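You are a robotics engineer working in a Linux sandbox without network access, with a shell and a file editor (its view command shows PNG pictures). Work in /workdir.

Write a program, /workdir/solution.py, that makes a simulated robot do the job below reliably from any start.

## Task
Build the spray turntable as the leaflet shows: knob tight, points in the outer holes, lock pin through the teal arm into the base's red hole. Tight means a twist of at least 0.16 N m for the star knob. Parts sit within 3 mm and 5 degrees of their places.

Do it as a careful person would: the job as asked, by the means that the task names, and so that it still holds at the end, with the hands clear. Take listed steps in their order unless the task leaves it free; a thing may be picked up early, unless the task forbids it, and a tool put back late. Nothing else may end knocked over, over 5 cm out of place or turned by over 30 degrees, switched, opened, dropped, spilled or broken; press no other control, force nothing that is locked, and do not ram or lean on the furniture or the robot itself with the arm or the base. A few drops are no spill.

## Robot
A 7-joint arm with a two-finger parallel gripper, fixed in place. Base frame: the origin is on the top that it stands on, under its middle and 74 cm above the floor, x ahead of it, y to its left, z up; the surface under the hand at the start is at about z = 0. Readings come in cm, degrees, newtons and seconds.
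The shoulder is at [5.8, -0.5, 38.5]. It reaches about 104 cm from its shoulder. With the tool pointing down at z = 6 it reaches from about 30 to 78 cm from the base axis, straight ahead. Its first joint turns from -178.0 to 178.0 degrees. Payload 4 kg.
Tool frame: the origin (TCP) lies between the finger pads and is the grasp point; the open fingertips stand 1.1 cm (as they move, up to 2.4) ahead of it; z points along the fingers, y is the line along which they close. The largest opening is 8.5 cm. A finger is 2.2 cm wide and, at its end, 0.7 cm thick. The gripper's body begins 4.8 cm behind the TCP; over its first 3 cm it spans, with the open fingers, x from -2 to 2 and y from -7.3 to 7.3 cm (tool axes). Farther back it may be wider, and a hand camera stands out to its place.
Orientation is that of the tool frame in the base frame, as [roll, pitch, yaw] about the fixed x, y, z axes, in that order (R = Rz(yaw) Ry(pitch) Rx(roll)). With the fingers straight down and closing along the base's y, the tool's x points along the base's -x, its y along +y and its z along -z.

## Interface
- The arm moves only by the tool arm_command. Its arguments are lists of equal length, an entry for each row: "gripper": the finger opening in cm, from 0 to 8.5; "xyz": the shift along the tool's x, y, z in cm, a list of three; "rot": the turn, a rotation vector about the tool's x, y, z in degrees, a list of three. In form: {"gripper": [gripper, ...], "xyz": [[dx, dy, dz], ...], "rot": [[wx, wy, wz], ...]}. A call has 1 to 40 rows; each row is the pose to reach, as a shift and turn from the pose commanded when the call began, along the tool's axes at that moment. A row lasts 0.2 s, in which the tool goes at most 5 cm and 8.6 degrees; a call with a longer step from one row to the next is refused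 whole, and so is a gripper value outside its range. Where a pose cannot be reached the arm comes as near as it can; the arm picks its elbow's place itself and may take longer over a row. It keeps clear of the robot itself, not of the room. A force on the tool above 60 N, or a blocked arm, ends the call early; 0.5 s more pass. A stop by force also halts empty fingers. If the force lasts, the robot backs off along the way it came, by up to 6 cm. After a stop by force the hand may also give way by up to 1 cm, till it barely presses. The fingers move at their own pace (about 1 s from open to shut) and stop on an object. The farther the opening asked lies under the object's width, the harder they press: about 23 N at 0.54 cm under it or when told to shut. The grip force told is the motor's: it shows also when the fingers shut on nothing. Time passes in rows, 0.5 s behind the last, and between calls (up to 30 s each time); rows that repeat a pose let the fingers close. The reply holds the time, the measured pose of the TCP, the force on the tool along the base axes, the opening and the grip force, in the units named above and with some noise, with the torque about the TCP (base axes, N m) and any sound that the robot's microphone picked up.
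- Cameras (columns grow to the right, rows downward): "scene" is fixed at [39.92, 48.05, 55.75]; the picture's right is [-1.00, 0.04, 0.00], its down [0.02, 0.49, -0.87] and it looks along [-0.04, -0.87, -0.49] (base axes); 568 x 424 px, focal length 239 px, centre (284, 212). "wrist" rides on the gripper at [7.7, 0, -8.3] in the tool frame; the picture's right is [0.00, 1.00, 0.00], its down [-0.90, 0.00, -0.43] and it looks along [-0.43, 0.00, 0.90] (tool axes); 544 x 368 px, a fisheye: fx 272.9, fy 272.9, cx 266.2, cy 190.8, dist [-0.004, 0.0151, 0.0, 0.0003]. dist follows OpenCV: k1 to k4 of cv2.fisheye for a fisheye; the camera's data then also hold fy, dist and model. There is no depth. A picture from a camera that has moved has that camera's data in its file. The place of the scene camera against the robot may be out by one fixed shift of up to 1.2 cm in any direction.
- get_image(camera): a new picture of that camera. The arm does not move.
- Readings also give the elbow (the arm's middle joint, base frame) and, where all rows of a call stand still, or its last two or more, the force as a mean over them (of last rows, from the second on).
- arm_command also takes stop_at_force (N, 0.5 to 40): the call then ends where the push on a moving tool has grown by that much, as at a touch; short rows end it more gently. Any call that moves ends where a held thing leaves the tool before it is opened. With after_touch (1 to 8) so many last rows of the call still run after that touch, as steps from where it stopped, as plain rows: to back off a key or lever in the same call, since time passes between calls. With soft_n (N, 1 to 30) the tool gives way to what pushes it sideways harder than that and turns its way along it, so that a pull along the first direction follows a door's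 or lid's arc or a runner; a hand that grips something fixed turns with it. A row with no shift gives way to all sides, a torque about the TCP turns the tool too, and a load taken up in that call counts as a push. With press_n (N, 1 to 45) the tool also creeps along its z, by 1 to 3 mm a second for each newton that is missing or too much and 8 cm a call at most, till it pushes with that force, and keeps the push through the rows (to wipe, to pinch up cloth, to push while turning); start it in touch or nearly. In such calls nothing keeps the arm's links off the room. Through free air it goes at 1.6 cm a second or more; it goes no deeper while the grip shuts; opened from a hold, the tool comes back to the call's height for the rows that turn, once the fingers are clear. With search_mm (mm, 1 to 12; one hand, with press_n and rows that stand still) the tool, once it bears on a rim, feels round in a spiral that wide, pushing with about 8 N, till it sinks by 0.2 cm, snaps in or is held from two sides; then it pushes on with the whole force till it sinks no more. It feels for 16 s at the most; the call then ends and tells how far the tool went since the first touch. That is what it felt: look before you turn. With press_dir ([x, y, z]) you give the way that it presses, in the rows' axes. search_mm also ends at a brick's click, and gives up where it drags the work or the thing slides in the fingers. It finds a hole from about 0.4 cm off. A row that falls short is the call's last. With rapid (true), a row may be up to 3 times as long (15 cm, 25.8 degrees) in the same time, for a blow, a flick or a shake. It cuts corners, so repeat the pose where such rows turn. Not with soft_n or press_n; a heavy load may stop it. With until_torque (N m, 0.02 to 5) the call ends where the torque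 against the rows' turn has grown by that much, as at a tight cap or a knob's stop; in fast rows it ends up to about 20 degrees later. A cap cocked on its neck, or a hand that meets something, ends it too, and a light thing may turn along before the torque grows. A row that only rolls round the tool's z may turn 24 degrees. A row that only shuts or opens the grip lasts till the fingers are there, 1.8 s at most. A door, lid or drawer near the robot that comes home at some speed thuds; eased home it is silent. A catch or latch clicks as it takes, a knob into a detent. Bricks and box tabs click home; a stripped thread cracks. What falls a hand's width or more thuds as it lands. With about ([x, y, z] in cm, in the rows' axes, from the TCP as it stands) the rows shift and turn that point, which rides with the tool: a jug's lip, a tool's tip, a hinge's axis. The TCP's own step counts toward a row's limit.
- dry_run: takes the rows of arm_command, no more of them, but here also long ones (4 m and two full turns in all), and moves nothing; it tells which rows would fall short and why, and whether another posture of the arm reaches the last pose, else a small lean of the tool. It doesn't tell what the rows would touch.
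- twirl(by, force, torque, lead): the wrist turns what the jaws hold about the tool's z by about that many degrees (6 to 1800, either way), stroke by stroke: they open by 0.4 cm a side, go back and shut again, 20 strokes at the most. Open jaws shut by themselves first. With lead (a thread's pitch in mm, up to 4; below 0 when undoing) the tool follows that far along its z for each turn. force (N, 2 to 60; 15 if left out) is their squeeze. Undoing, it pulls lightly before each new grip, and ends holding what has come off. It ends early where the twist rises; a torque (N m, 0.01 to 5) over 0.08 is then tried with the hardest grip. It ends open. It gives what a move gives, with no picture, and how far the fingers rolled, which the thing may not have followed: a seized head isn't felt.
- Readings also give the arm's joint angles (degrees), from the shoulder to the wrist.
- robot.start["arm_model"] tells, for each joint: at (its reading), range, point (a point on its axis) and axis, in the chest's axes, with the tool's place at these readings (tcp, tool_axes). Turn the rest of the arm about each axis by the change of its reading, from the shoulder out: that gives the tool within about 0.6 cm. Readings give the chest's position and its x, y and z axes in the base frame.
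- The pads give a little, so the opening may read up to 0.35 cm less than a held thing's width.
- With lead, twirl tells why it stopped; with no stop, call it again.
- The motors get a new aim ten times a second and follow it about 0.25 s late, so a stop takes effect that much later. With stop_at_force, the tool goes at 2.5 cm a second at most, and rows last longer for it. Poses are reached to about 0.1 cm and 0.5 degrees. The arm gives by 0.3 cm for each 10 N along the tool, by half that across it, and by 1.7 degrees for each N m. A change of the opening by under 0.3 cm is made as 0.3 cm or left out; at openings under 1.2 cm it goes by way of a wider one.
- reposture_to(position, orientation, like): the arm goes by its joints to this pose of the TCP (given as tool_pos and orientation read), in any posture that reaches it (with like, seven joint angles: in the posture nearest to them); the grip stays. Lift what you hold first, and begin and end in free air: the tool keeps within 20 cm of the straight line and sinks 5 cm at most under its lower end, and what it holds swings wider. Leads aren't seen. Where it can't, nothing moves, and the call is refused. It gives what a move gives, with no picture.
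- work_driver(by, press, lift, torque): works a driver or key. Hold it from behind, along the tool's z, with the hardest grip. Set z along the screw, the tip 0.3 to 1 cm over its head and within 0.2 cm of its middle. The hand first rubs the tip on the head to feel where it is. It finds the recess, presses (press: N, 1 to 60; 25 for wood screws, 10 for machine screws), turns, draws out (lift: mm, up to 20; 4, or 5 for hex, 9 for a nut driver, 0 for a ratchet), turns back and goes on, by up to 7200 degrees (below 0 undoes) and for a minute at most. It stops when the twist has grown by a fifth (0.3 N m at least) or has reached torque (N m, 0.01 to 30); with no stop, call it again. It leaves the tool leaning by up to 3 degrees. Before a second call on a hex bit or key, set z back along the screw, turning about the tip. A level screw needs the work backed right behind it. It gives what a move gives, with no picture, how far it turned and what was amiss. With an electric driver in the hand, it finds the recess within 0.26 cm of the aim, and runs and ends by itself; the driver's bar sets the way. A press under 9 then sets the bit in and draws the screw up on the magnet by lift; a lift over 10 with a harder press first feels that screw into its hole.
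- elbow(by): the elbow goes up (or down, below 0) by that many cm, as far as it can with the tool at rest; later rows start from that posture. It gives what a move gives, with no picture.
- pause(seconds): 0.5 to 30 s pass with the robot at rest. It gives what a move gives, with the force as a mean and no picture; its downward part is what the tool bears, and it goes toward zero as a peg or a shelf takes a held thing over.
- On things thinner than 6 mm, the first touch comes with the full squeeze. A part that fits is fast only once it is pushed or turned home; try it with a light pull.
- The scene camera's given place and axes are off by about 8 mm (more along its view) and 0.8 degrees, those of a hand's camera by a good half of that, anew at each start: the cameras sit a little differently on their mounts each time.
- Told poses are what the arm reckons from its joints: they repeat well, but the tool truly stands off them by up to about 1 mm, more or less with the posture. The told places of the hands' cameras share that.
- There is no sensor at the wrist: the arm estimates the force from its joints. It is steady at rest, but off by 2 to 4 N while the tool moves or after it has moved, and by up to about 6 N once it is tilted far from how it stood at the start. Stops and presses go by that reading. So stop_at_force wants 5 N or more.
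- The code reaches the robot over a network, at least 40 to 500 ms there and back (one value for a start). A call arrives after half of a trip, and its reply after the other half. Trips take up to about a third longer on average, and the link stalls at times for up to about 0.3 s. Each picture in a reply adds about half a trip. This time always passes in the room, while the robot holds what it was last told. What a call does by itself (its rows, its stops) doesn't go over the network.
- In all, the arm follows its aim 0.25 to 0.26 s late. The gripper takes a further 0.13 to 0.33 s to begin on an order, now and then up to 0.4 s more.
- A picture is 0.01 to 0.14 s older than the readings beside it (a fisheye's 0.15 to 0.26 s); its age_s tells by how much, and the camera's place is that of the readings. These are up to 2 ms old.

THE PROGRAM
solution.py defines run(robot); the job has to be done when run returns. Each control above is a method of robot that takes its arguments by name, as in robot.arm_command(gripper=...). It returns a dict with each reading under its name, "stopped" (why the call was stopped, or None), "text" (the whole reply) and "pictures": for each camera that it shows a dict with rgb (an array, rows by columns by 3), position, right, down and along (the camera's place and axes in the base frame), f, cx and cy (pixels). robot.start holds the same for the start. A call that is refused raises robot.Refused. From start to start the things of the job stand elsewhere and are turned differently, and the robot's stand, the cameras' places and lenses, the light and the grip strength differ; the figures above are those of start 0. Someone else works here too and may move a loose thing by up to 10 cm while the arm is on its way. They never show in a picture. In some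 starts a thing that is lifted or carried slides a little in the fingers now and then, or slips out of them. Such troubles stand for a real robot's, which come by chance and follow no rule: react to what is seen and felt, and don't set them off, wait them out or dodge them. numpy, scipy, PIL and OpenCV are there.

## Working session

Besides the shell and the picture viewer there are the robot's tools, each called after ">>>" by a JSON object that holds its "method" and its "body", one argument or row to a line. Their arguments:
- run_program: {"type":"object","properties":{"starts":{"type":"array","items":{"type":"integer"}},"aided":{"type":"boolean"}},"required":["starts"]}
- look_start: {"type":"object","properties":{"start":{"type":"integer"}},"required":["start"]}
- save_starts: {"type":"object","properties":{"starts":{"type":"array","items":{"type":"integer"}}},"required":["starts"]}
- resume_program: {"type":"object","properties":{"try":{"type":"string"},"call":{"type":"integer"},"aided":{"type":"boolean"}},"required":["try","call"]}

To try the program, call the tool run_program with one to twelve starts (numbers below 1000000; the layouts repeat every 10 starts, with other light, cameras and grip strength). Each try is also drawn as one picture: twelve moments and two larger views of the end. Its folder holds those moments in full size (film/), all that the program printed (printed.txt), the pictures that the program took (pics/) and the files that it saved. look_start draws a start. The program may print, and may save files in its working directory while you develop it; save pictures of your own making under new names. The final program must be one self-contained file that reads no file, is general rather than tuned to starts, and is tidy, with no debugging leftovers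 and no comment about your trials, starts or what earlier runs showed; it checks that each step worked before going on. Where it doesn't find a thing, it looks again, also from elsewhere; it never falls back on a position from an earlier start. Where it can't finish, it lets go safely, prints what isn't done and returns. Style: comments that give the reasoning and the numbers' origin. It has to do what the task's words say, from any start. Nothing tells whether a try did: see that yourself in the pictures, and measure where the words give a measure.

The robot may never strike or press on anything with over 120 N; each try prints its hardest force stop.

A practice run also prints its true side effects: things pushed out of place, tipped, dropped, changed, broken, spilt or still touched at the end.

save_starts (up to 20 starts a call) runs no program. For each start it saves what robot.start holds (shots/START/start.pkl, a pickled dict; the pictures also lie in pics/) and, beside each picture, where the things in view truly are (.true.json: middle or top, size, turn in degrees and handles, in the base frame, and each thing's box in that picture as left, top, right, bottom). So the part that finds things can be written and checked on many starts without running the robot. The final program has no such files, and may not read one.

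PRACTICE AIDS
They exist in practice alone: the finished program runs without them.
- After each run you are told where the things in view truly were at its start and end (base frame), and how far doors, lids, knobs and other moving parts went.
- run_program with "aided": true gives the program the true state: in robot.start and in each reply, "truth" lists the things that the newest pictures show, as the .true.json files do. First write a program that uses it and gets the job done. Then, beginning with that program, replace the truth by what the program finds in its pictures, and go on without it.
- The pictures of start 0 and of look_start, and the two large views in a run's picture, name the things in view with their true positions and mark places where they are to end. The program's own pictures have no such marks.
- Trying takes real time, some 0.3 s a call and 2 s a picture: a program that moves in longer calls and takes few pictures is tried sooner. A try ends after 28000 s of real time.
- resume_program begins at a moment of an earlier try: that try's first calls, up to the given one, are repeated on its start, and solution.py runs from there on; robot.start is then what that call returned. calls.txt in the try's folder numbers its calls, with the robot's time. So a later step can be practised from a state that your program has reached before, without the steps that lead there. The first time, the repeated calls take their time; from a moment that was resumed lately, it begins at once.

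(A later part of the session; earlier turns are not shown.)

```bash
cd /workdir; cat src/c_ways.py src/d_arm.py
```

```text
# ---------------------------------------------------------------------------------------------
# Ways for the hand.

SHOULDER = np.array([6.0, 0.0, 38.5])
UPPER_ARM, FOREARM, WRIST = 42.08, 31.43, 30.95   # from the robot's arm model
CARRY = 9.5                                       # clears the stud and all loose things by over 1 cm
CORNERS = np.array(list(itertools.product((-1, 1), repeat=3)))
SPARE = 1.3                                       # the jaws open this much wider than the part
OVERHANG = 7.5                                    # gripped further off its middle, an arm tips in the pads


def bearing(points):
    return np.degrees(np.arctan2(points[..., 1], points[..., 0] - SHOULDER[0]))


def posture(hands):
    """The seven joint angles, roughly, with the elbow straight up."""
    wrist = hands[..., :3] + WRIST * axes(hands)[..., 2]
    span = np.linalg.norm(wrist - SHOULDER, axis=-1)

    def corner(a, b, opposite):
        return np.degrees(np.arccos(np.clip((a ** 2 + b ** 2 - opposite ** 2) / (2 * a * b), -1, 1)))

    swing = bearing(wrist)
    roll = wrap(hands[..., 3] - swing)
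    shoulder = np.degrees(np.arccos((wrist[..., 2] - SHOULDER[2]) / span)) - corner(UPPER_ARM, span, FOREARM)
    elbow = 180 - corner(UPPER_ARM, FOREARM, span)
    bend = 180 - shoulder - elbow - hands[..., 4] * np.cos(np.radians(roll))
    return np.stack([swing, shoulder, 0 * span, elbow, 0 * span, bend, roll], -1)


def strain(hands, slack=0):
    """A cost that favours an upright hand and joints in mid range; infinite near their ends."""
    swing, _, _, elbow, _, bend, roll = np.moveaxis(np.abs(posture(hands)), -1, 0)
    fine = (elbow > 24 - 4 * slack) & (elbow < 142.5 + slack) & (bend < 110 + 2 * slack) & (roll < 150 + 3 * slack) & (swing < 170)
    cost = np.abs(hands[..., 4]) + hands[..., 4] ** 2 / 50 + roll ** 2 / 1000
    return np.where(fine, cost + np.maximum(34 - elbow, 0) + np.maximum(elbow - 137, 0), np.inf)


def sweep(way, step=3.0):
    """Poses along a list of waypoints. They swing about the first joint, so the wrist never
    winds up. A step of 3 cm and 7 degrees is well within what a row may do."""
    way = np.array(way)
    side = bearing(way)
    polar = np.stack([apart(way, SHOULDER), side, way[:, 2], wrap(way[:, 3] - side), way[:, 4]], 1)
    rows = [polar[:1]]
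    for a, b in zip(polar, polar[1:]):
        out, swing, rise, roll, lean = b - a
        length = np.linalg.norm([out, rise, np.radians(swing) * max(a[0], b[0])])
        count = int(max(length / step, np.hypot(swing + roll, lean) / 7)) + 1
        rows.append(np.linspace(a, b, count + 1)[1:])
    out, side, z, roll, lean = np.vstack(rows).T
    return np.column_stack([SHOULDER[:2] + out[:, None] * level(side)[:, :2], z, side + roll, lean])


def at_height(pose, z):
    return np.array([*pose[:2], z, *pose[3:]])


# Above the palm: the camera's housing, the wrist and the module on it.
CAMERA_SKIN = box_skin(box(3.8, 10.5, -2.2, 2.2, 7, 12), 2.5)
WRIST_SKIN = np.vstack([CAMERA_SKIN, box_skin(drum(4.7, 14, 35), 2.5), box_skin(drum(5, 14, 24, x=4), 2.5)])


@functools.lru_cache
def hand_skin(opening):
    return np.vstack([finger_model(opening).skin, WRIST_SKIN])


def load_skin(thing, hold):
    return to_world(hold, thing.model.skin)


def whole_skin(opening, thing, hold):
    return hand_skin(opening) if hold is None else np.vstack([hand_skin(opening), load_skin(thing, hold)])


def tips(hold):
    return abs(to_local(hold, -1.5 * UP)[0]) > OVERHANG


def kind_of(hold):
    return tuple(hold.round(1))


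@functools.lru_cache
def holds_for(model, tilt):
    """The ways to hold a thing that lies with this lean, as (costs, holds)."""
    lying = abs(tilt) > 45
    # An arm is best gripped just clear of its notch, with the camera over its bore.
    offsets = [side * x for x in (4, 5.5, 7, 9, 11, 13, 15) for side in (1, -1)] if model in BARS else [0]
    options = []
    # With the least bite, the fingertips clear the table under the thinnest ring by 0.1 cm.
    bites = model.bite, 0.65 * model.bite, max(0.35 * model.bite, 0.2), 0.1
    for lean, offset, bite in itertools.product(range(-40, 86 if lying else 46, 5), offsets, bites):
        # A leaning pad reaches lowest with one corner, so the part goes towards that corner.
        aside = -0.45 * np.clip(lean / 20, -1, 1)
        for shift in {aside, aside * (not lying)}:
            spot = np.array([shift, 0, bite - tip_reach(model.width), 0, tilt - lean])
            cost = 9 * abs(offset) + 4 * max(-offset, 0) + 60 * (1 - bite / model.bite) + lying * spot[4] ** 2 / 50
            if -50 < -spot[4] < 86 or lying and abs(lean) < 30:
                options.append((cost, [*to_world(spot, [[offset, 0, 0]])[0], *spot[3:]]))
    return tuple(map(np.array, zip(*options)))


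class Seat:
    """A part's place: at this height, so far along the thing that takes it, turned so against it
    (None: any way). The part's lower end enters at the mouth; it may fall the last drop cm."""

    def __init__(self, anchor, height, mouth, drop=0.0, along=0.0, turn=None):
        self.anchor, self.height, self.mouth = anchor, height, mouth
        self.drop, self.along, self.turn = drop, along, turn

    def pose(self, heading):
        """The seated part's pose, as near to this heading as it may be."""
        pose = at_height(moved(self.anchor.pose, self.along), self.height)
        if self.turn is None:
            pose[3:] = heading, 0
        else:
            pose[3] += self.turn
            pose = pose if abs(wrap(pose[3] - heading)) <= 90 else flipped(pose)
        return pose

    def poses(self):
        headings = range(0, 360, 15) if self.turn is None else self.anchor.pose[3] + self.turn + np.array([0, 180])
        return np.array([self.pose(heading) for heading in headings])


class Bench:
    """All things of the work place, as far as they are known, and the ways between them."""

    def __init__(self):
        self.things = [Thing(STAND, np.zeros(5))]

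    def add(self, model):
        self.things.append(Thing(model))
        return self.things[-1]

    def known(self, *but):
        return [thing for thing in self.things if thing.pose is not None and thing not in but]

    def gaps(self, hands, skin, but=None):
        """For each pose, the skin's distance from the table and from each box, up to 2 cm."""
        points = axes(hands) @ skin.T + hands[:, :3, None]
        lowest, highest = points.min(2), points.max(2)
        gaps = [np.minimum(lowest[:, 2], 2)]
        for thing in self.known(but):
            boxes = np.array(thing.model.boxes)
            corners = to_world(thing.pose, boxes[:, None, :3] + boxes[:, None, 3:6] * CORNERS)
            for b, low, high in zip(boxes, corners.min(1) - 2, corners.max(1) + 2):
                gap = np.full(len(hands), 2.0)
                near = np.flatnonzero(((highest > low) & (lowest < high)).all(1))
                if len(near):
                    x, y, z = points[near].swapaxes(0, 1)
                    which, k = np.nonzero((z < high[2]) & (x > low[0]) & (x < high[0]) & (y > low[1]) & (y < high[1]))
                    np.minimum.at(gap, near[which], box_distance(b, to_local(thing.pose, points[near[which], :, k])))
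                gaps.append(gap - 0.5 * (thing.model is STAND))
        return np.stack(gaps, 1)

    def passable(self, way, opening, thing, hold, margin):
        """The hand and its load keep the margin all the way, unless the way ends nearer than that."""
        hands = sweep(way, 1.5)
        if np.isinf(strain(hands[2:], 1)).any():
            return False
        for skin in [hand_skin(opening)] + ([] if hold is None else [load_skin(thing, hold)]):
            gaps = self.gaps(hands, skin, thing)
            ends = gaps[[0, -1]].min(0)
            # The boxes have no holes, so a peg that ends in one passes deeper on its way.
            if (gaps < np.minimum(ends - 0.05 - (ends < -0.05), margin)).any():
                return False
        return True

    def way_up(self, hand, opening, thing, hold):
        """From low down to carrying height; from under the stand's plate it leads sideways first."""
        lowest = to_world(hand, whole_skin(opening, thing, hold))[:, 2].min()
        top = moved(hand, up=max(CARRY - lowest, 0))
        ways = [[hand, top]]
        if hold is not None and lowest < 0.5:
            ways += [[hand, moved(hand, up=0.5), moved(hand, *shift, 0.5), moved(top, *shift)]
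                     for length in (3, 6, 9, 12) for shift in length * level(np.arange(0, 360, 45))[:, :2]]
        return next((way for way in ways if self.passable(way, opening, thing, hold, 0.6)), None)

    def routes(self, start, goal, opening, thing, hold, hub):
        """Lists of waypoints from start to goal, the lowest first, if need be by way of the hub.
        The last but one is above the goal. An arm that would tip is dragged, not lifted."""
        if hold is not None and tips(hold) and to_world(start, load_skin(thing, hold))[:, 2].min() < 0.5:
            drag = [start, moved(start, up=0.2), moved(goal, up=0.2), goal]
            if (self.passable(drag, opening, thing, hold, 0.6)
                    and self.passable([goal, moved(goal, up=CARRY)], opening + SPARE, thing, None, 0.6)):
                yield drag
            return
        out = self.way_up(start, opening, thing, hold)
        back = out and self.way_up(goal, opening, thing, hold)
        if not back:
            return
        a, b = out[-1], back[-1]
        middle = [np.array([*hub[:2], max(a[2], b[2]), bearing(hub), lean]) for lean in (a[4], b[4])]
        for rise in (0, 3, 8, 16):
            for vias in ([], [np.array([*a[:3], *b[3:]])], [np.array([*b[:3], *a[3:]])], middle):
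                way = [a] + [moved(pose, up=rise) for pose in (a, *vias, b)] + [b]
                if self.passable(way, opening, None if hold is None else thing, hold, 1.3):
                    yield out[:-1] + way + back[-2::-1]

    def grips(self, thing, barred):
        """The grips that have room, the best first, as (hand, hold); but none of the barred kinds."""
        model, pose = thing.model, thing.pose
        if abs(pose[4]) > 3 or model in BARS:
            poses = [pose, flipped(pose)]
        else:
            poses = [moved(pose, turn=turn) for turn in range(0, 360, model.period or 15)]
        options = [(*holds_for(model, round(pose[4], 1)), pose) for pose in poses]
        costs, holds, hands = map(np.concatenate, zip(*[(c, h, hand_for(pose, h)) for c, h, pose in options]))
        costs += np.maximum(strain(hands), strain(hands + [0, 0, 7, 0, 0]))
        if model in BARS:
            costs[thing.distance(to_world(hands, CAMERA_SKIN)).min(1) < 0.4] = np.inf
        order = [k for k in np.argsort(costs) if np.isfinite(costs[k]) and kind_of(holds[k]) not in barred]
        for batch in np.array_split(order, len(order) // 150 + 1):
            if len(batch):
                tight = self.tightness(hands[batch], model, thing)
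                for k in batch[np.argsort(costs[batch] + tight)][:np.isfinite(tight).sum()]:
                    yield hands[k], holds[k]

    def tightness(self, hands, model, but):
        """A cost for want of room beside the jaws, open and shut; infinite where they would touch."""
        skin = np.vstack([hand_skin(model.width), hand_skin(model.width + SPARE)])
        fine = self.gaps(hands, skin, but).min(1) > 0.07
        cost = np.full(len(hands), np.inf)
        if fine.any():
            # Raised a little, the fingertips no longer count what lies just under them.
            cost[fine] = 25 * np.maximum(0.8 - self.gaps(hands[fine] + [0, 0, 0.5, 0, 0], skin, but).min(1), 0)
        return cost

    def landings(self, thing, hold, seats, slack=0):
        """Where the hand can let go of its load, the best first, as (hand, seat, the load's fall).
        A plan is made without slack, which leaves that for a grip that turns out a little off."""
        options = [(hand_for(moved(pose, up=fall), hold), seat, fall) for seat in seats for pose in seat.poses()
                   for fall in np.arange(0, seat.drop + 0.3 * slack + 0.01, 0.15)
                   if not (seat.anchor.model and tips(hold))]
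        hands = np.reshape([option[0] for option in options], (-1, 5))
        costs = strain(hands, slack) + [30 * option[2] for option in options]
        if thing.model in BARS and seats[0].anchor.model:
            # Feeling for the notch tilts the hand by some degrees, for which the elbow needs room.
            costs[posture(hands)[:, 3] > 135 + 6 * slack] = np.inf
        fine = np.isfinite(costs)
        if fine.any():
            costs[fine] += self.tightness(hands[fine], thing.model, thing)
        return [options[k] for k in np.argsort(costs) if np.isfinite(costs[k])]

    def pushes(self, thing):
        """Strokes of the shut fingers that bring a loose part into the open, the best first, as (start, end)."""
        pose, fingers = thing.pose, hand_skin(0)
        body = to_world(pose, thing.model.skin)
        floor = max(body[:, 2].min(), 0) + (0.3 if abs(pose[4]) > 45 else 0.15)
        # The open jaws need about this much room round a part, from just over the table upward.
        room = box_skin(drum(thing.model.width / 2 + 2, 2.2, 14), 1.5)
        options = []
        for side, length in itertools.product(range(0, 360, 15), (4, 6, 8, 11, 14)):
            ahead = level(side)
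            path = np.linspace(pose, pose + [*length * ahead, 0, 0], 9)
            gaps = self.gaps(path, thing.model.skin, thing)
            clear = self.gaps(path[-1:] * [1, 1, 0, 0, 0], room, thing).min()
            # A part whose peg is in a hole lies deep in another's box, and can't be pushed.
            if clear < 0 or (gaps < np.minimum(gaps[0] - 0.2, 0)).any() or gaps[0].min() < -0.9:
                continue
            for turn, lean, left in itertools.product((0, 90, 180, 270), (0, 20, 40, 55, 70, -20, -40), (0, 0.6, -0.6)):
                # The hand starts with its lowest corner just over the floor, and 0.7 cm behind the part.
                start = np.array([*pose[:3] + left * level(side + 90), side + turn, lean])
                start[2] += floor - to_world(start, fingers)[:, 2].min()
                tips = to_world(start, fingers)
                tips = tips[tips[:, 2] < max(body[:, 2].max(), floor + 0.1)]
                start[:3] -= ahead * ((tips @ ahead).max() - (body @ ahead).min() + 0.7)
                end = start + [*(length + 0.7) * ahead, 0, 0]
                options.append((6 * length - 15 * clear + 30 * abs(left) + strain(start) + strain(end), start, end))
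        for cost, start, end in sorted(options, key=lambda option: option[0]):
            if np.isfinite(cost) and self.gaps(sweep([start, end], 1), fingers, thing).min() > 0.05:
                yield start, end

    def berths(self, thing):
        """Free places on the table for an arm or a part that lies, the nearest first."""
        here, skin = thing.pose, thing.model.skin
        height, lean = thing.model.rests[-1][:2]
        rest = np.array([*here[:2], height, here[3], np.copysign(lean, here[4])])
        shifts = [(0, 0)] + [length * level(side)[:2] for length in (2, 4, 6, 9, 12, 17, 24) for side in range(0, 360, 30)]
        poses = np.array([moved(rest, *shift, turn=turn) for shift in shifts for turn in range(-180, 180, 12)])
        travel = np.linalg.norm(to_world(poses, skin) - to_world(here, skin), axis=-1).max(1)
        for pose in poses[np.argsort(travel)]:
            way = np.linspace(pose, rest, 8)[:8 if thing.model in BARS else 1]
            gaps = self.gaps(way, skin, thing)[:, 1:]
            if gaps[0].min() > 0.7 and gaps.min() > -0.05:
                yield pose


# ---------------------------------------------------------------------------------------------
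# The robot.

class Arm:
    def __init__(self, robot):
        self.robot, self.reading, self.jaws = robot, robot.start, 8.5

    @property
    def tool(self):
        return Rotation.from_euler("xyz", self.reading["orientation"], degrees=True)

    @property
    def pose(self):
        return pose_of(self.reading["tool_pos"], self.tool.as_matrix() @ AS_TOOL)

    @property
    def opening(self):
        return self.reading["opening"]

    def call(self, control, **arguments):
        try:
            self.reading = control(**arguments)
        except self.robot.Refused as refusal:
            raise Setback(f"the robot refused a move ({refusal})") from None
        return self.reading["stopped"]

    def rows(self, hands):
        back = self.tool.inv()
        turns = back * Rotation.from_matrix(axes(hands) @ AS_TOOL)
        return {"gripper": [self.jaws] * len(hands),
                "xyz": back.apply(hands[:, :3] - self.reading["tool_pos"]).tolist(),
                "rot": turns.as_rotvec(degrees=True).tolist()}

    def reaches(self, way):
        hands = sweep([self.pose, *way])
        hands = hands[np.linspace(0, len(hands) - 1, min(len(hands), 40)).round().astype(int)]
        try:
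            return "would fall short" not in self.robot.dry_run(**self.rows(hands))["text"]
        except self.robot.Refused:
            return False

    def move(self, *way, touch=None):
        """Go along the waypoints. With touch, go slowly, stop at that force and tell whether it came."""
        hands = sweep([self.pose, *way], 0.5 if touch else 3.0)[1:]
        # Two rows at rest let the arm, which follows 0.25 s late, arrive before it is read.
        hands = np.vstack([hands, hands[-1], hands[-1]])
        for part in np.array_split(hands, len(hands) // (30 if touch else 14) + 1):
            stop = self.call(self.robot.arm_command, **self.rows(part), **({"stop_at_force": touch} if touch else {}))
            if stop and touch and "force" in stop:
                return True
            if stop:
                raise Setback(stop)
            if np.linalg.norm(self.pose[:3] - part[-1, :3]) > 1.5:
                raise Setback("the arm fell short of its way")
            if not touch:
                self.keep_elbow_up()
        return False

    def keep_elbow_up(self):
        """Left to itself, the elbow drifts sideways as the hand turns, and could meet the wall."""
        if abs((self.reading["elbow"] - SHOULDER) @ level(posture(self.pose)[0] + 90)) > 7:
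            self.call(self.robot.elbow, by=30)

    def contorted(self):
        """Whether the wrist has flipped over, which halves its useful range."""
        return np.abs(wrap(self.reading["joint angles"] - posture(self.pose))).max() > 90

    def reposture(self, hand):
        """Go to a pose in free air, with the elbow straight up."""
        orientation = Rotation.from_matrix(axes(hand) @ AS_TOOL).as_euler("xyz", degrees=True)
        stop = self.call(self.robot.reposture_to, position=hand[:3].tolist(), orientation=orientation.tolist(),
                         like=posture(hand).tolist())
        if stop:
            raise Setback(stop)

    def set_jaws(self, opening):
        self.jaws = opening
        self.call(self.robot.arm_command, gripper=[opening], xyz=[[0, 0, 0]], rot=[[0, 0, 0]])

    def feel_in(self, force):
        """Press down and feel round for the hole."""
        still = [[0, 0, 0]] * 5
        self.call(self.robot.arm_command, gripper=[self.jaws] * 5, xyz=still, rot=still, press_n=force,
                  search_mm=3, press_dir=self.tool.inv().apply(-UP).tolist())

    def twist(self, angle, torque, pitch):
        """Screw on what is between the jaws; tell whether the torque was reached."""
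        stop = self.call(self.robot.twirl, by=angle, force=15, torque=torque, lead=pitch) or ""
        if "nothing" in stop:
            raise Setback(stop)
        return "torque asked for" in stop

    def picture(self, camera="wrist"):
        return self.robot.get_image(camera=camera)["pictures"][camera]
```

```bash
cd /workdir; head -n 350 src/e_job.py
```

```text
# ---------------------------------------------------------------------------------------------
# The job.

ATTEMPTS = 9
SURE = 1.15       # likeness plus share of the outline; things in plain view reach 1.3 to 2
TOUCH = 7         # N; the force reading is off by up to 4 N while the arm moves
TWIST = 0.3       # N m; well over the 0.16 asked, as the wrist only estimates it
PITCH = 1.25      # mm, of the M8 stud
STROKE = 120      # of the wrist on the knob; longer strokes swing the elbow far out
KNOB_TIGHT = CROSS_TOP + 0.45 + KNOB_DROP
KNOB_SET = KNOB_TIGHT + 0.85   # where it meets the thread, six turns higher


class Job:
    def __init__(self, robot):
        self.arm, self.bench = Arm(robot), Bench()
        self.base = self.bench.add(BASE)
        # Large and plain things come first: they carry the small ones, and can't be taken for them.
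        for model in (BOARD, BLOCK, TEAL, WOOD, KNOB, PIN, POINT, POINT, POINT, POINT, NYLON, RACE, RACE, CAGE):
            self.bench.add(model)
        self.leaflet = self.bench.add(LEAFLET)
        self.board, self.block, self.teal, self.wood, self.knob = self.bench.things[2:7]
        self.mount = np.zeros(6)
        self.load = None               # the thing in the hand
        self.grasp = self.hold = None  # its pose there: as it was gripped, and as last seen
        self.source = None             # the place that it came from
        self.unchecked = None          # (thing, seat): it left the hand there, and is yet to be seen
        self.mistakes = collections.deque(maxlen=2)   # the last finds, as (model, pose), that were of no use

        # Seat heights follow from the hub's and the parts' thicknesses. A ring falls the last
        # bit, since the fingertips reach below it.
        self.lock_hole = Seat(self.teal, CROSS_TOP + 1.0, CROSS_TOP, 0.6, RED_HOLE)
        holes = [Seat(arm, CROSS_TOP + 0.6, CROSS_TOP, 0.8, side * OUTER_HOLE)
                 for arm in (self.teal, self.wood) for side in (1, -1)]

        def fitting(model, *seats):
            return functools.partial(self.install, model, seats)

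        self.steps = {
            "lower bearing race": fitting(RACE, Seat(self.base, HUB_TOP + 0.2, STUD_TOP, 1.2)),
            "roller cage": fitting(CAGE, Seat(self.base, HUB_TOP + 0.65, STUD_TOP, 1.2)),
            "upper bearing race": fitting(RACE, Seat(self.base, HUB_TOP + 1.1, STUD_TOP, 1.2)),
            "teal arm": fitting(TEAL, Seat(self.base, CROSS_TOP - 0.9, STUD_TOP, turn=0)),
            "wooden arm": fitting(WOOD, Seat(self.teal, CROSS_TOP - 0.9, STUD_TOP, turn=90)),
            "nylon washer": fitting(NYLON, Seat(self.base, CROSS_TOP + 0.2, STUD_TOP, 0.45)),
            "star knob": fitting(KNOB, Seat(self.base, KNOB_SET, STUD_TOP)),
            "tightening the knob": self.tighten,
            "lock pin": fitting(PIN, self.lock_hole),
            **{f"painting point {k}": fitting(POINT, *holes) for k in (1, 2, 3, 4)}}
        self.done = {}

    def all(self, model):
        return [thing for thing in self.bench.things if thing.model is model]

    def fitted(self):
        return [thing for thing in self.bench.things if thing.seat]

    def covers(self, thing):
        return [other for other in self.fitted() + [self.base] if other is not thing]

    def home(self, turn=0.0):
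        """From here the hand camera sees the whole work place, and the hand clears the leaflet."""
        return np.array([*self.base.pose[:2], 35, bearing(self.base.pose) + turn, 10])

    # Looking ---------------------------------------------------------------------------------

    def view(self, picture, opening):
        view = View(picture, self.mount)
        view.hide(view.hand, finger_model(opening).boxes)
        view.hide(np.zeros(5), STAND.boxes[1:])
        return view

    def look(self):
        """A picture of the hand camera. The load is measured in it, then blanked out."""
        view = self.view(self.arm.picture(), self.arm.opening)
        if self.load:
            self.check_grip()
            self.measure_hold(view)
            view.hide(self.load.pose, self.load.model.boxes)
        return view

    def find_base(self):
        """The fixed camera shows the base roughly; if the arm is in its way, the arm looks too."""
        pictures = [self.arm.robot.start["pictures"]["scene"]]
        for side in (0, 60, -60, None):
            found = [pair for picture in pictures
                     for pair in search(BASE, [View(picture)], (30, 0), 70, self.bench.known())]
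            likely, self.base.pose = max(found, key=lambda pair: pair[0], default=(0, None))
            if likely > 0.62:
                return
            self.base.pose = None
            if side is not None:
                self.arm.reposture(np.array([*(SHOULDER + 38 * level(side))[:2], 40, side, 10]))
                pictures = [self.arm.picture("scene"), self.arm.picture()]
        raise Setback("the turntable's base is nowhere to be seen")

    def begin(self):
        """Calibrate the hand camera above the base, and find all things in the same pictures."""
        self.arm.move(at_height(self.arm.pose, max(self.arm.pose[2], 36)))
        self.find_base()
        self.arm.reposture(self.home())
        for shift in (0, 25, -25):
            pictures, openings = [], []
            for turn, opening in ((0, 8.5), (60, 5.5), (-60, 2.4)):
                self.arm.set_jaws(opening)
                self.arm.move(self.home(turn + shift))
                pictures.append(self.arm.picture())
                openings.append(self.arm.opening)
            views = [View(picture) for picture in pictures]
            found = search(BASE, views, self.base.pose, 14, [])
            self.base.pose = found[0][1] if found else self.base.pose
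            self.mount, share = calibrate(views, openings, self.base.pose)
            if share > 0.75:
                return self.take_stock(list(map(self.view, pictures, openings)))
        raise Setback("the hand camera doesn't show the fingertips clearly")

    def survey(self, attempt=0):
        """Look all round from above; later attempts look from other places."""
        if not self.travel([self.home()]) or self.arm.contorted():
            self.arm.reposture(self.home())
        spot = moved(self.home(), *((0, 0), (-6, 0), (0, 12), (0, -12))[attempt % 4])
        views = []
        for turn in (0, 60, -60):
            self.travel([moved(spot, turn=turn + (0, 25, -25)[attempt % 3]), self.home(turn)])
            views.append(self.look())
        self.take_stock(views)
        return views

    def take_stock(self, views):
        pose, share = find_leaflet(views, self.base.pose)
        if self.leaflet.pose is None or share > 0.75:
            self.leaflet.pose = pose
        for view in views:
            view.hide(self.leaflet.pose, LEAFLET.boxes[:-1], 0)
        self.track_turntable(views, 14)
        loose = [thing for thing in self.bench.things[2:-1] if not thing.seat and thing is not self.load]
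        # What the load hides is taken to be still there.
        loose = [thing for thing in loose
                 if thing.pose is None or any(view.pixels(thing.pose[:3])[2] for view in views)]
        for thing in loose:
            thing.lose()
        for thing in loose:
            areas = [(self.base.pose, 70)]
            if thing.model in RINGS and self.board.pose is not None:
                areas.insert(0, (self.board.pose, 8))
            for middle, radius in areas:
                merit, pose = self.locate(thing, views, middle, radius, thing.last_seen)
                if merit > SURE:
                    thing.pose = pose
                    break
            if thing.pose is None and not thing.model.width:
                thing.pose = thing.last_seen

    def hover_over(self, place, height, turns=(0, 60, -60, 120, -120)):
        """Leaning by 10 degrees, the camera has the spot under the fingers in mid picture."""
        return self.travel(np.array([*place[:2], height, bearing(place) + turn, lean])
                           for lean in (10, 30, -10) for turn in turns)

    def seek(self, thing):
        """Look for a missing part from closer by: first where it was, then all round the base."""
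        self.mistakes.clear()
        holder = self.board if thing.model in RINGS else self.block
        places = [thing.last_seen, holder.pose, self.base.pose]
        places += [moved(self.base.pose, *shift[:2]) for shift in 27 * level(np.arange(0, 360, 45))]
        best = (0, None)
        for place in places:
            if place is not None and best[0] < SURE + 0.2 and self.hover_over(place, 18):
                view = self.look()
                view.hide(self.leaflet.pose, LEAFLET.boxes[:-1], 0)
                best = max(best, self.locate(thing, [view], place, 22), key=lambda option: option[0])
        if best[0] < SURE:
            raise Setback(f"no loose {thing.model.name} is to be seen")
        thing.pose = best[1]

    def locate(self, thing, views, middle, radius, last=None, model=None):
        """The best pose for a loose thing in this area, with its merit: likeness plus share."""
        model, others = model or thing.model, self.bench.known(thing)
        seeds = [pose for likely, pose in search(model, views, middle, radius, others)[:4] if likely > 0.25]
        barred = [pose for kind, pose in self.mistakes if kind is model]
        barred += [other.pose for other in others if other.model is model]
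        best = (0, None)
        for seed in seeds + ([] if last is None else [last]):
            pose, share = measure(model, seed, views, others)
            # From afar an upright point can pass for one that lies, so that needs more proof.
            merit = likeness(model, pose[None], views)[0] + share - 0.1 * (abs(pose[4]) > 45) * (1 + (pose[2] > 2))
            if merit > best[0] and all(np.linalg.norm(pose[:3] - other[:3]) > 1.2 for other in barred):
                best = merit, pose
        return best

    def track_turntable(self, views, radius=0):
        """Update the base, the cross, which turns freely, and all that is built in."""
        starts, covers = [self.base.pose], self.fitted()
        if radius:
            found = [pose for _, pose in search(BASE, views, self.base.pose, radius, [])]
            # The teal arm hides the red hole; then the base's heading is known from before.
            starts = starts + [np.append(pose[:3], starts[0][3:]) for pose in found] if self.teal.seat else found + starts
        # A load can hide the base. With under a quarter of its rim in view, the last measure stands.
        if sum(len(view.outline(BASE, self.base.pose, covers)[0]) for view in views) > 30:
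            pose, share = best_fit(BASE, starts, views, (0.4, 0.4, 0, 0 if self.teal.seat else 5, 0), covers)
            if share < 0.45:
                raise Setback("the base is not where it was")
            self.base.pose = pose
        if self.teal.seat:
            middle = at_height(self.base.pose, self.teal.pose[2])
            poses = np.array([moved(middle, turn=turn) for turn in range(-90, 90, 2)])
            scores = likeness(TEAL, poses, views)
            if scores.max() > 0.2:
                self.teal.pose = fit(TEAL, poses[scores.argmax()], views, (0.1, 0.1, 0, 3, 0), self.covers(self.teal))[0]
        for model in (RACE, CAGE, WOOD, NYLON, KNOB, PIN, POINT):
            for thing in self.all(model):
                if thing.seat:
                    thing.pose = thing.seat.pose(thing.pose[3])

    def track(self, seat, view):
        """Measure anew the thing that has this seat."""
        anchor = seat.anchor
        if seat.along:
            starts = [moved(anchor.pose, turn=turn) for turn in (0, 1.5, -1.5, 3, -3)]
            pose, share = best_fit(anchor.model, starts, [view], (0.15, 0.15, 0, 2, 0), self.covers(anchor))
            if share < 0.4:
                raise Setback("the cross is not where it was")
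            anchor.pose = pose
        elif anchor.model:
            self.track_turntable([view])

    def spot(self, thing):
        """Measure a loose thing from close by; tell how far it lies from where it was thought."""
        view, model, before = self.look(), thing.model, thing.pose
        merit, pose = self.locate(thing, [view], before, 12 if model in BARS else 3, before)
        rivals = [self.locate(thing, [view], pose, 0.5, pose, other)[0] for other in RINGS
                  if merit and model in RINGS and other is not model]
        if merit < SURE or max(rivals, default=0) > merit + 0.15:
            if model not in BARS:
                self.mistakes.append((model, before))
            thing.lose()
            raise Setback(f"a close look shows no {model.name} where it was")
        if model not in BARS and abs(pose[4]) < 3:
            period = model.period or 1e-9
            pose[3] -= period * round((pose[3] - before[3]) / period)
        thing.pose = pose if abs(wrap(pose[3] - before[3])) <= 90 else flipped(pose)
        if apart(pose, before) > 2:
            raise Setback(f"the {model.name} lies {apart(pose, before):.0f} cm from where it was")
        turn = np.linalg.norm(axes(thing.pose) - axes(before), axis=0)[0 if model.period else 2]
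        return max(np.linalg.norm(pose[:3] - before[:3]), np.degrees(turn) / 8)

    def measure_hold(self, view):
        """The pads fix the load sideways, but it can slide and pivot between them."""
        model, pose = self.load.model, carried(view.hand, self.grasp)
        turn = 1 * (model in BARS)
        near, share = fit(model, pose, [view], (0.15, 0.1, 0.08, turn, 1.5))
        if share < 0.8:
            starts = [polish(model, pose, [view], (0.3, 0, 0.3, 0, 5))[1]]
            starts += [moved(pose, ahead, up=up) for ahead, up in ((0.4, 0), (-0.4, 0), (0, -0.4))]
            starts += [carried(moved(view.hand, lean=lean), self.grasp) for lean in (3, -3)]
            slid, slid_share = best_fit(model, starts, [view], (0.4, 0.1, 0.4, turn, 8))
            # Rounded edges leave the distance in doubt, so only a slide across the picture counts.
            shift = view.project(to_world(slid, model.skin)) - view.project(to_world(pose, model.skin))
            if slid_share > share + 0.15 and np.abs(shift).max() > 4:
                near, share, self.grasp = slid, slid_share, hold_of(view.hand, slid)
        self.load.pose, self.hold = near, hold_of(view.hand, near)
        return share

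    def sits(self, thing, views):
        """Whether the pictures show the part in its seat."""
        model, place = thing.model, thing.seat.pose(thing.pose[3])
        if model is KNOB:
            place = polish(model, place, views, (0, 0, 0, 12, 0))[1]
        pose, share = fit(model, place, views, (0.1, 0.1, 0.3, 3 * bool(model.period), 0), self.covers(thing))
        return (share > 0.55 and share + likeness(model, pose[None], views)[0] > SURE
                and np.all(np.abs(pose - place)[:4] < [0.4, 0.4, 0.33, 10]))

    def confirm(self, thing):
        """See that the part is in its seat, if need be from other sides too."""
        for turns in (None, (60, 120), (-60, -120), (0,)):
            if self.hover_over(thing.pose, 16, turns) if turns else apart(self.arm.pose, thing.pose) < 12:
                view = self.look()
                self.track(thing.seat, view)
                if self.sits(thing, [view]):
                    return True
        return False

    # Handling --------------------------------------------------------------------------------

    def skin(self):
        return whole_skin(self.load.model.width, self.load, self.hold) if self.load else hand_skin(self.arm.jaws)

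    def routes(self, start, goal, thing=None):
        if self.load:
            return self.bench.routes(start, goal, self.load.model.width, self.load, self.hold, self.home())
        opening = thing.model.width + SPARE if thing else self.arm.jaws
        return self.bench.routes(start, goal, opening, thing, None, self.home())

    def travel(self, hands):
        """Go to the first of these poses that has room and can be reached; tell whether there was one."""
        skin = self.skin()
        for hand in hands:
            if self.bench.gaps(hand[None], skin, self.load).min() > 0.7:
                for way in itertools.islice(self.routes(self.arm.pose, hand), 3):
                    if self.arm.reaches(way):
                        self.arm.move(*way)
                        return True
        return False

    def lower(self, hand, force=TOUCH):
        """Go down gently; tell how far above the pose a touch ended that."""
        self.arm.move(hand, touch=force)
        return self.arm.pose[2] - hand[2]

    def rise(self):
        """Go up to carrying height. With a joint at its end, the hand has to lean or slide first."""
        hand, skin, hold = self.arm.pose, self.skin(), self.hold if self.load else None
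        opening = self.load.model.width if self.load else self.arm.jaws
        room = np.minimum(self.bench.gaps(hand[None], skin, self.load), 0.2) - 0.1
        for ahead, lean in itertools.product((0, 3, -3), (0, -10, 10, -20, 20)):
            start = moved(hand, ahead, up=0.5 * bool(ahead or lean), lean=lean)
            way = self.bench.way_up(start, opening, self.load, hold) or [start, moved(start, up=6)]
            if (self.bench.gaps(start[None], skin, self.load) > room).all() and self.arm.reaches(way):
                return self.arm.move(*way)
        self.arm.move(moved(hand, up=6))

    def make_room(self):
        """Where the cross would hit the leaflet, nudge that back, by well under the 5 cm allowed."""
        leaflet = self.leaflet.pose
        cross = np.vstack([to_local(leaflet, to_world(moved(self.base.pose, up=CROSS_TOP - 0.9, turn=turn), TEAL.skin))
                           for turn in (0, 90)])
        gap = np.min(cross[:, 0] - SHEET[0] * cross[:, 2] / SHEET[2], where=np.abs(cross[:, 1]) < 22, initial=9)
        if gap > 0.8:
            return
        self.arm.set_jaws(2.4)
        # Fingertips 3 cm over the table meet the sheet when the TCP is 0.4 cm behind its lower edge.
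        if self.travel(moved(leaflet, 3.5, up=5.4, turn=turn) for turn in (0, 180)):
            start = self.arm.pose
            self.arm.move(start - [*(3.9 + min(2 - gap, 3.2)) * level(leaflet[3]), 0, 0], touch=20)
            self.arm.move(start)
            self.survey()

    def deliveries(self, thing, hand, hold, seats):
        """Ways on which a thing, so held, gets to one of the seats, as (way, seat, fall)."""
        for landing, seat, fall in self.bench.landings(thing, hold, seats, thing is self.load)[:10]:
            ways = self.bench.routes(hand, landing, thing.model.width, thing, hold, self.home())
            for way in itertools.islice(ways, 3):
                yield way, seat, fall

    def plan(self, thing, seats, barred):
        """A way to a grip from which the thing can be taken to one of the seats, and its hold; or None.
        The kinds of hold that fit none of the seats are added to the barred ones."""
        tried = collections.Counter()
        for hand, hold in self.bench.grips(thing, barred):
```

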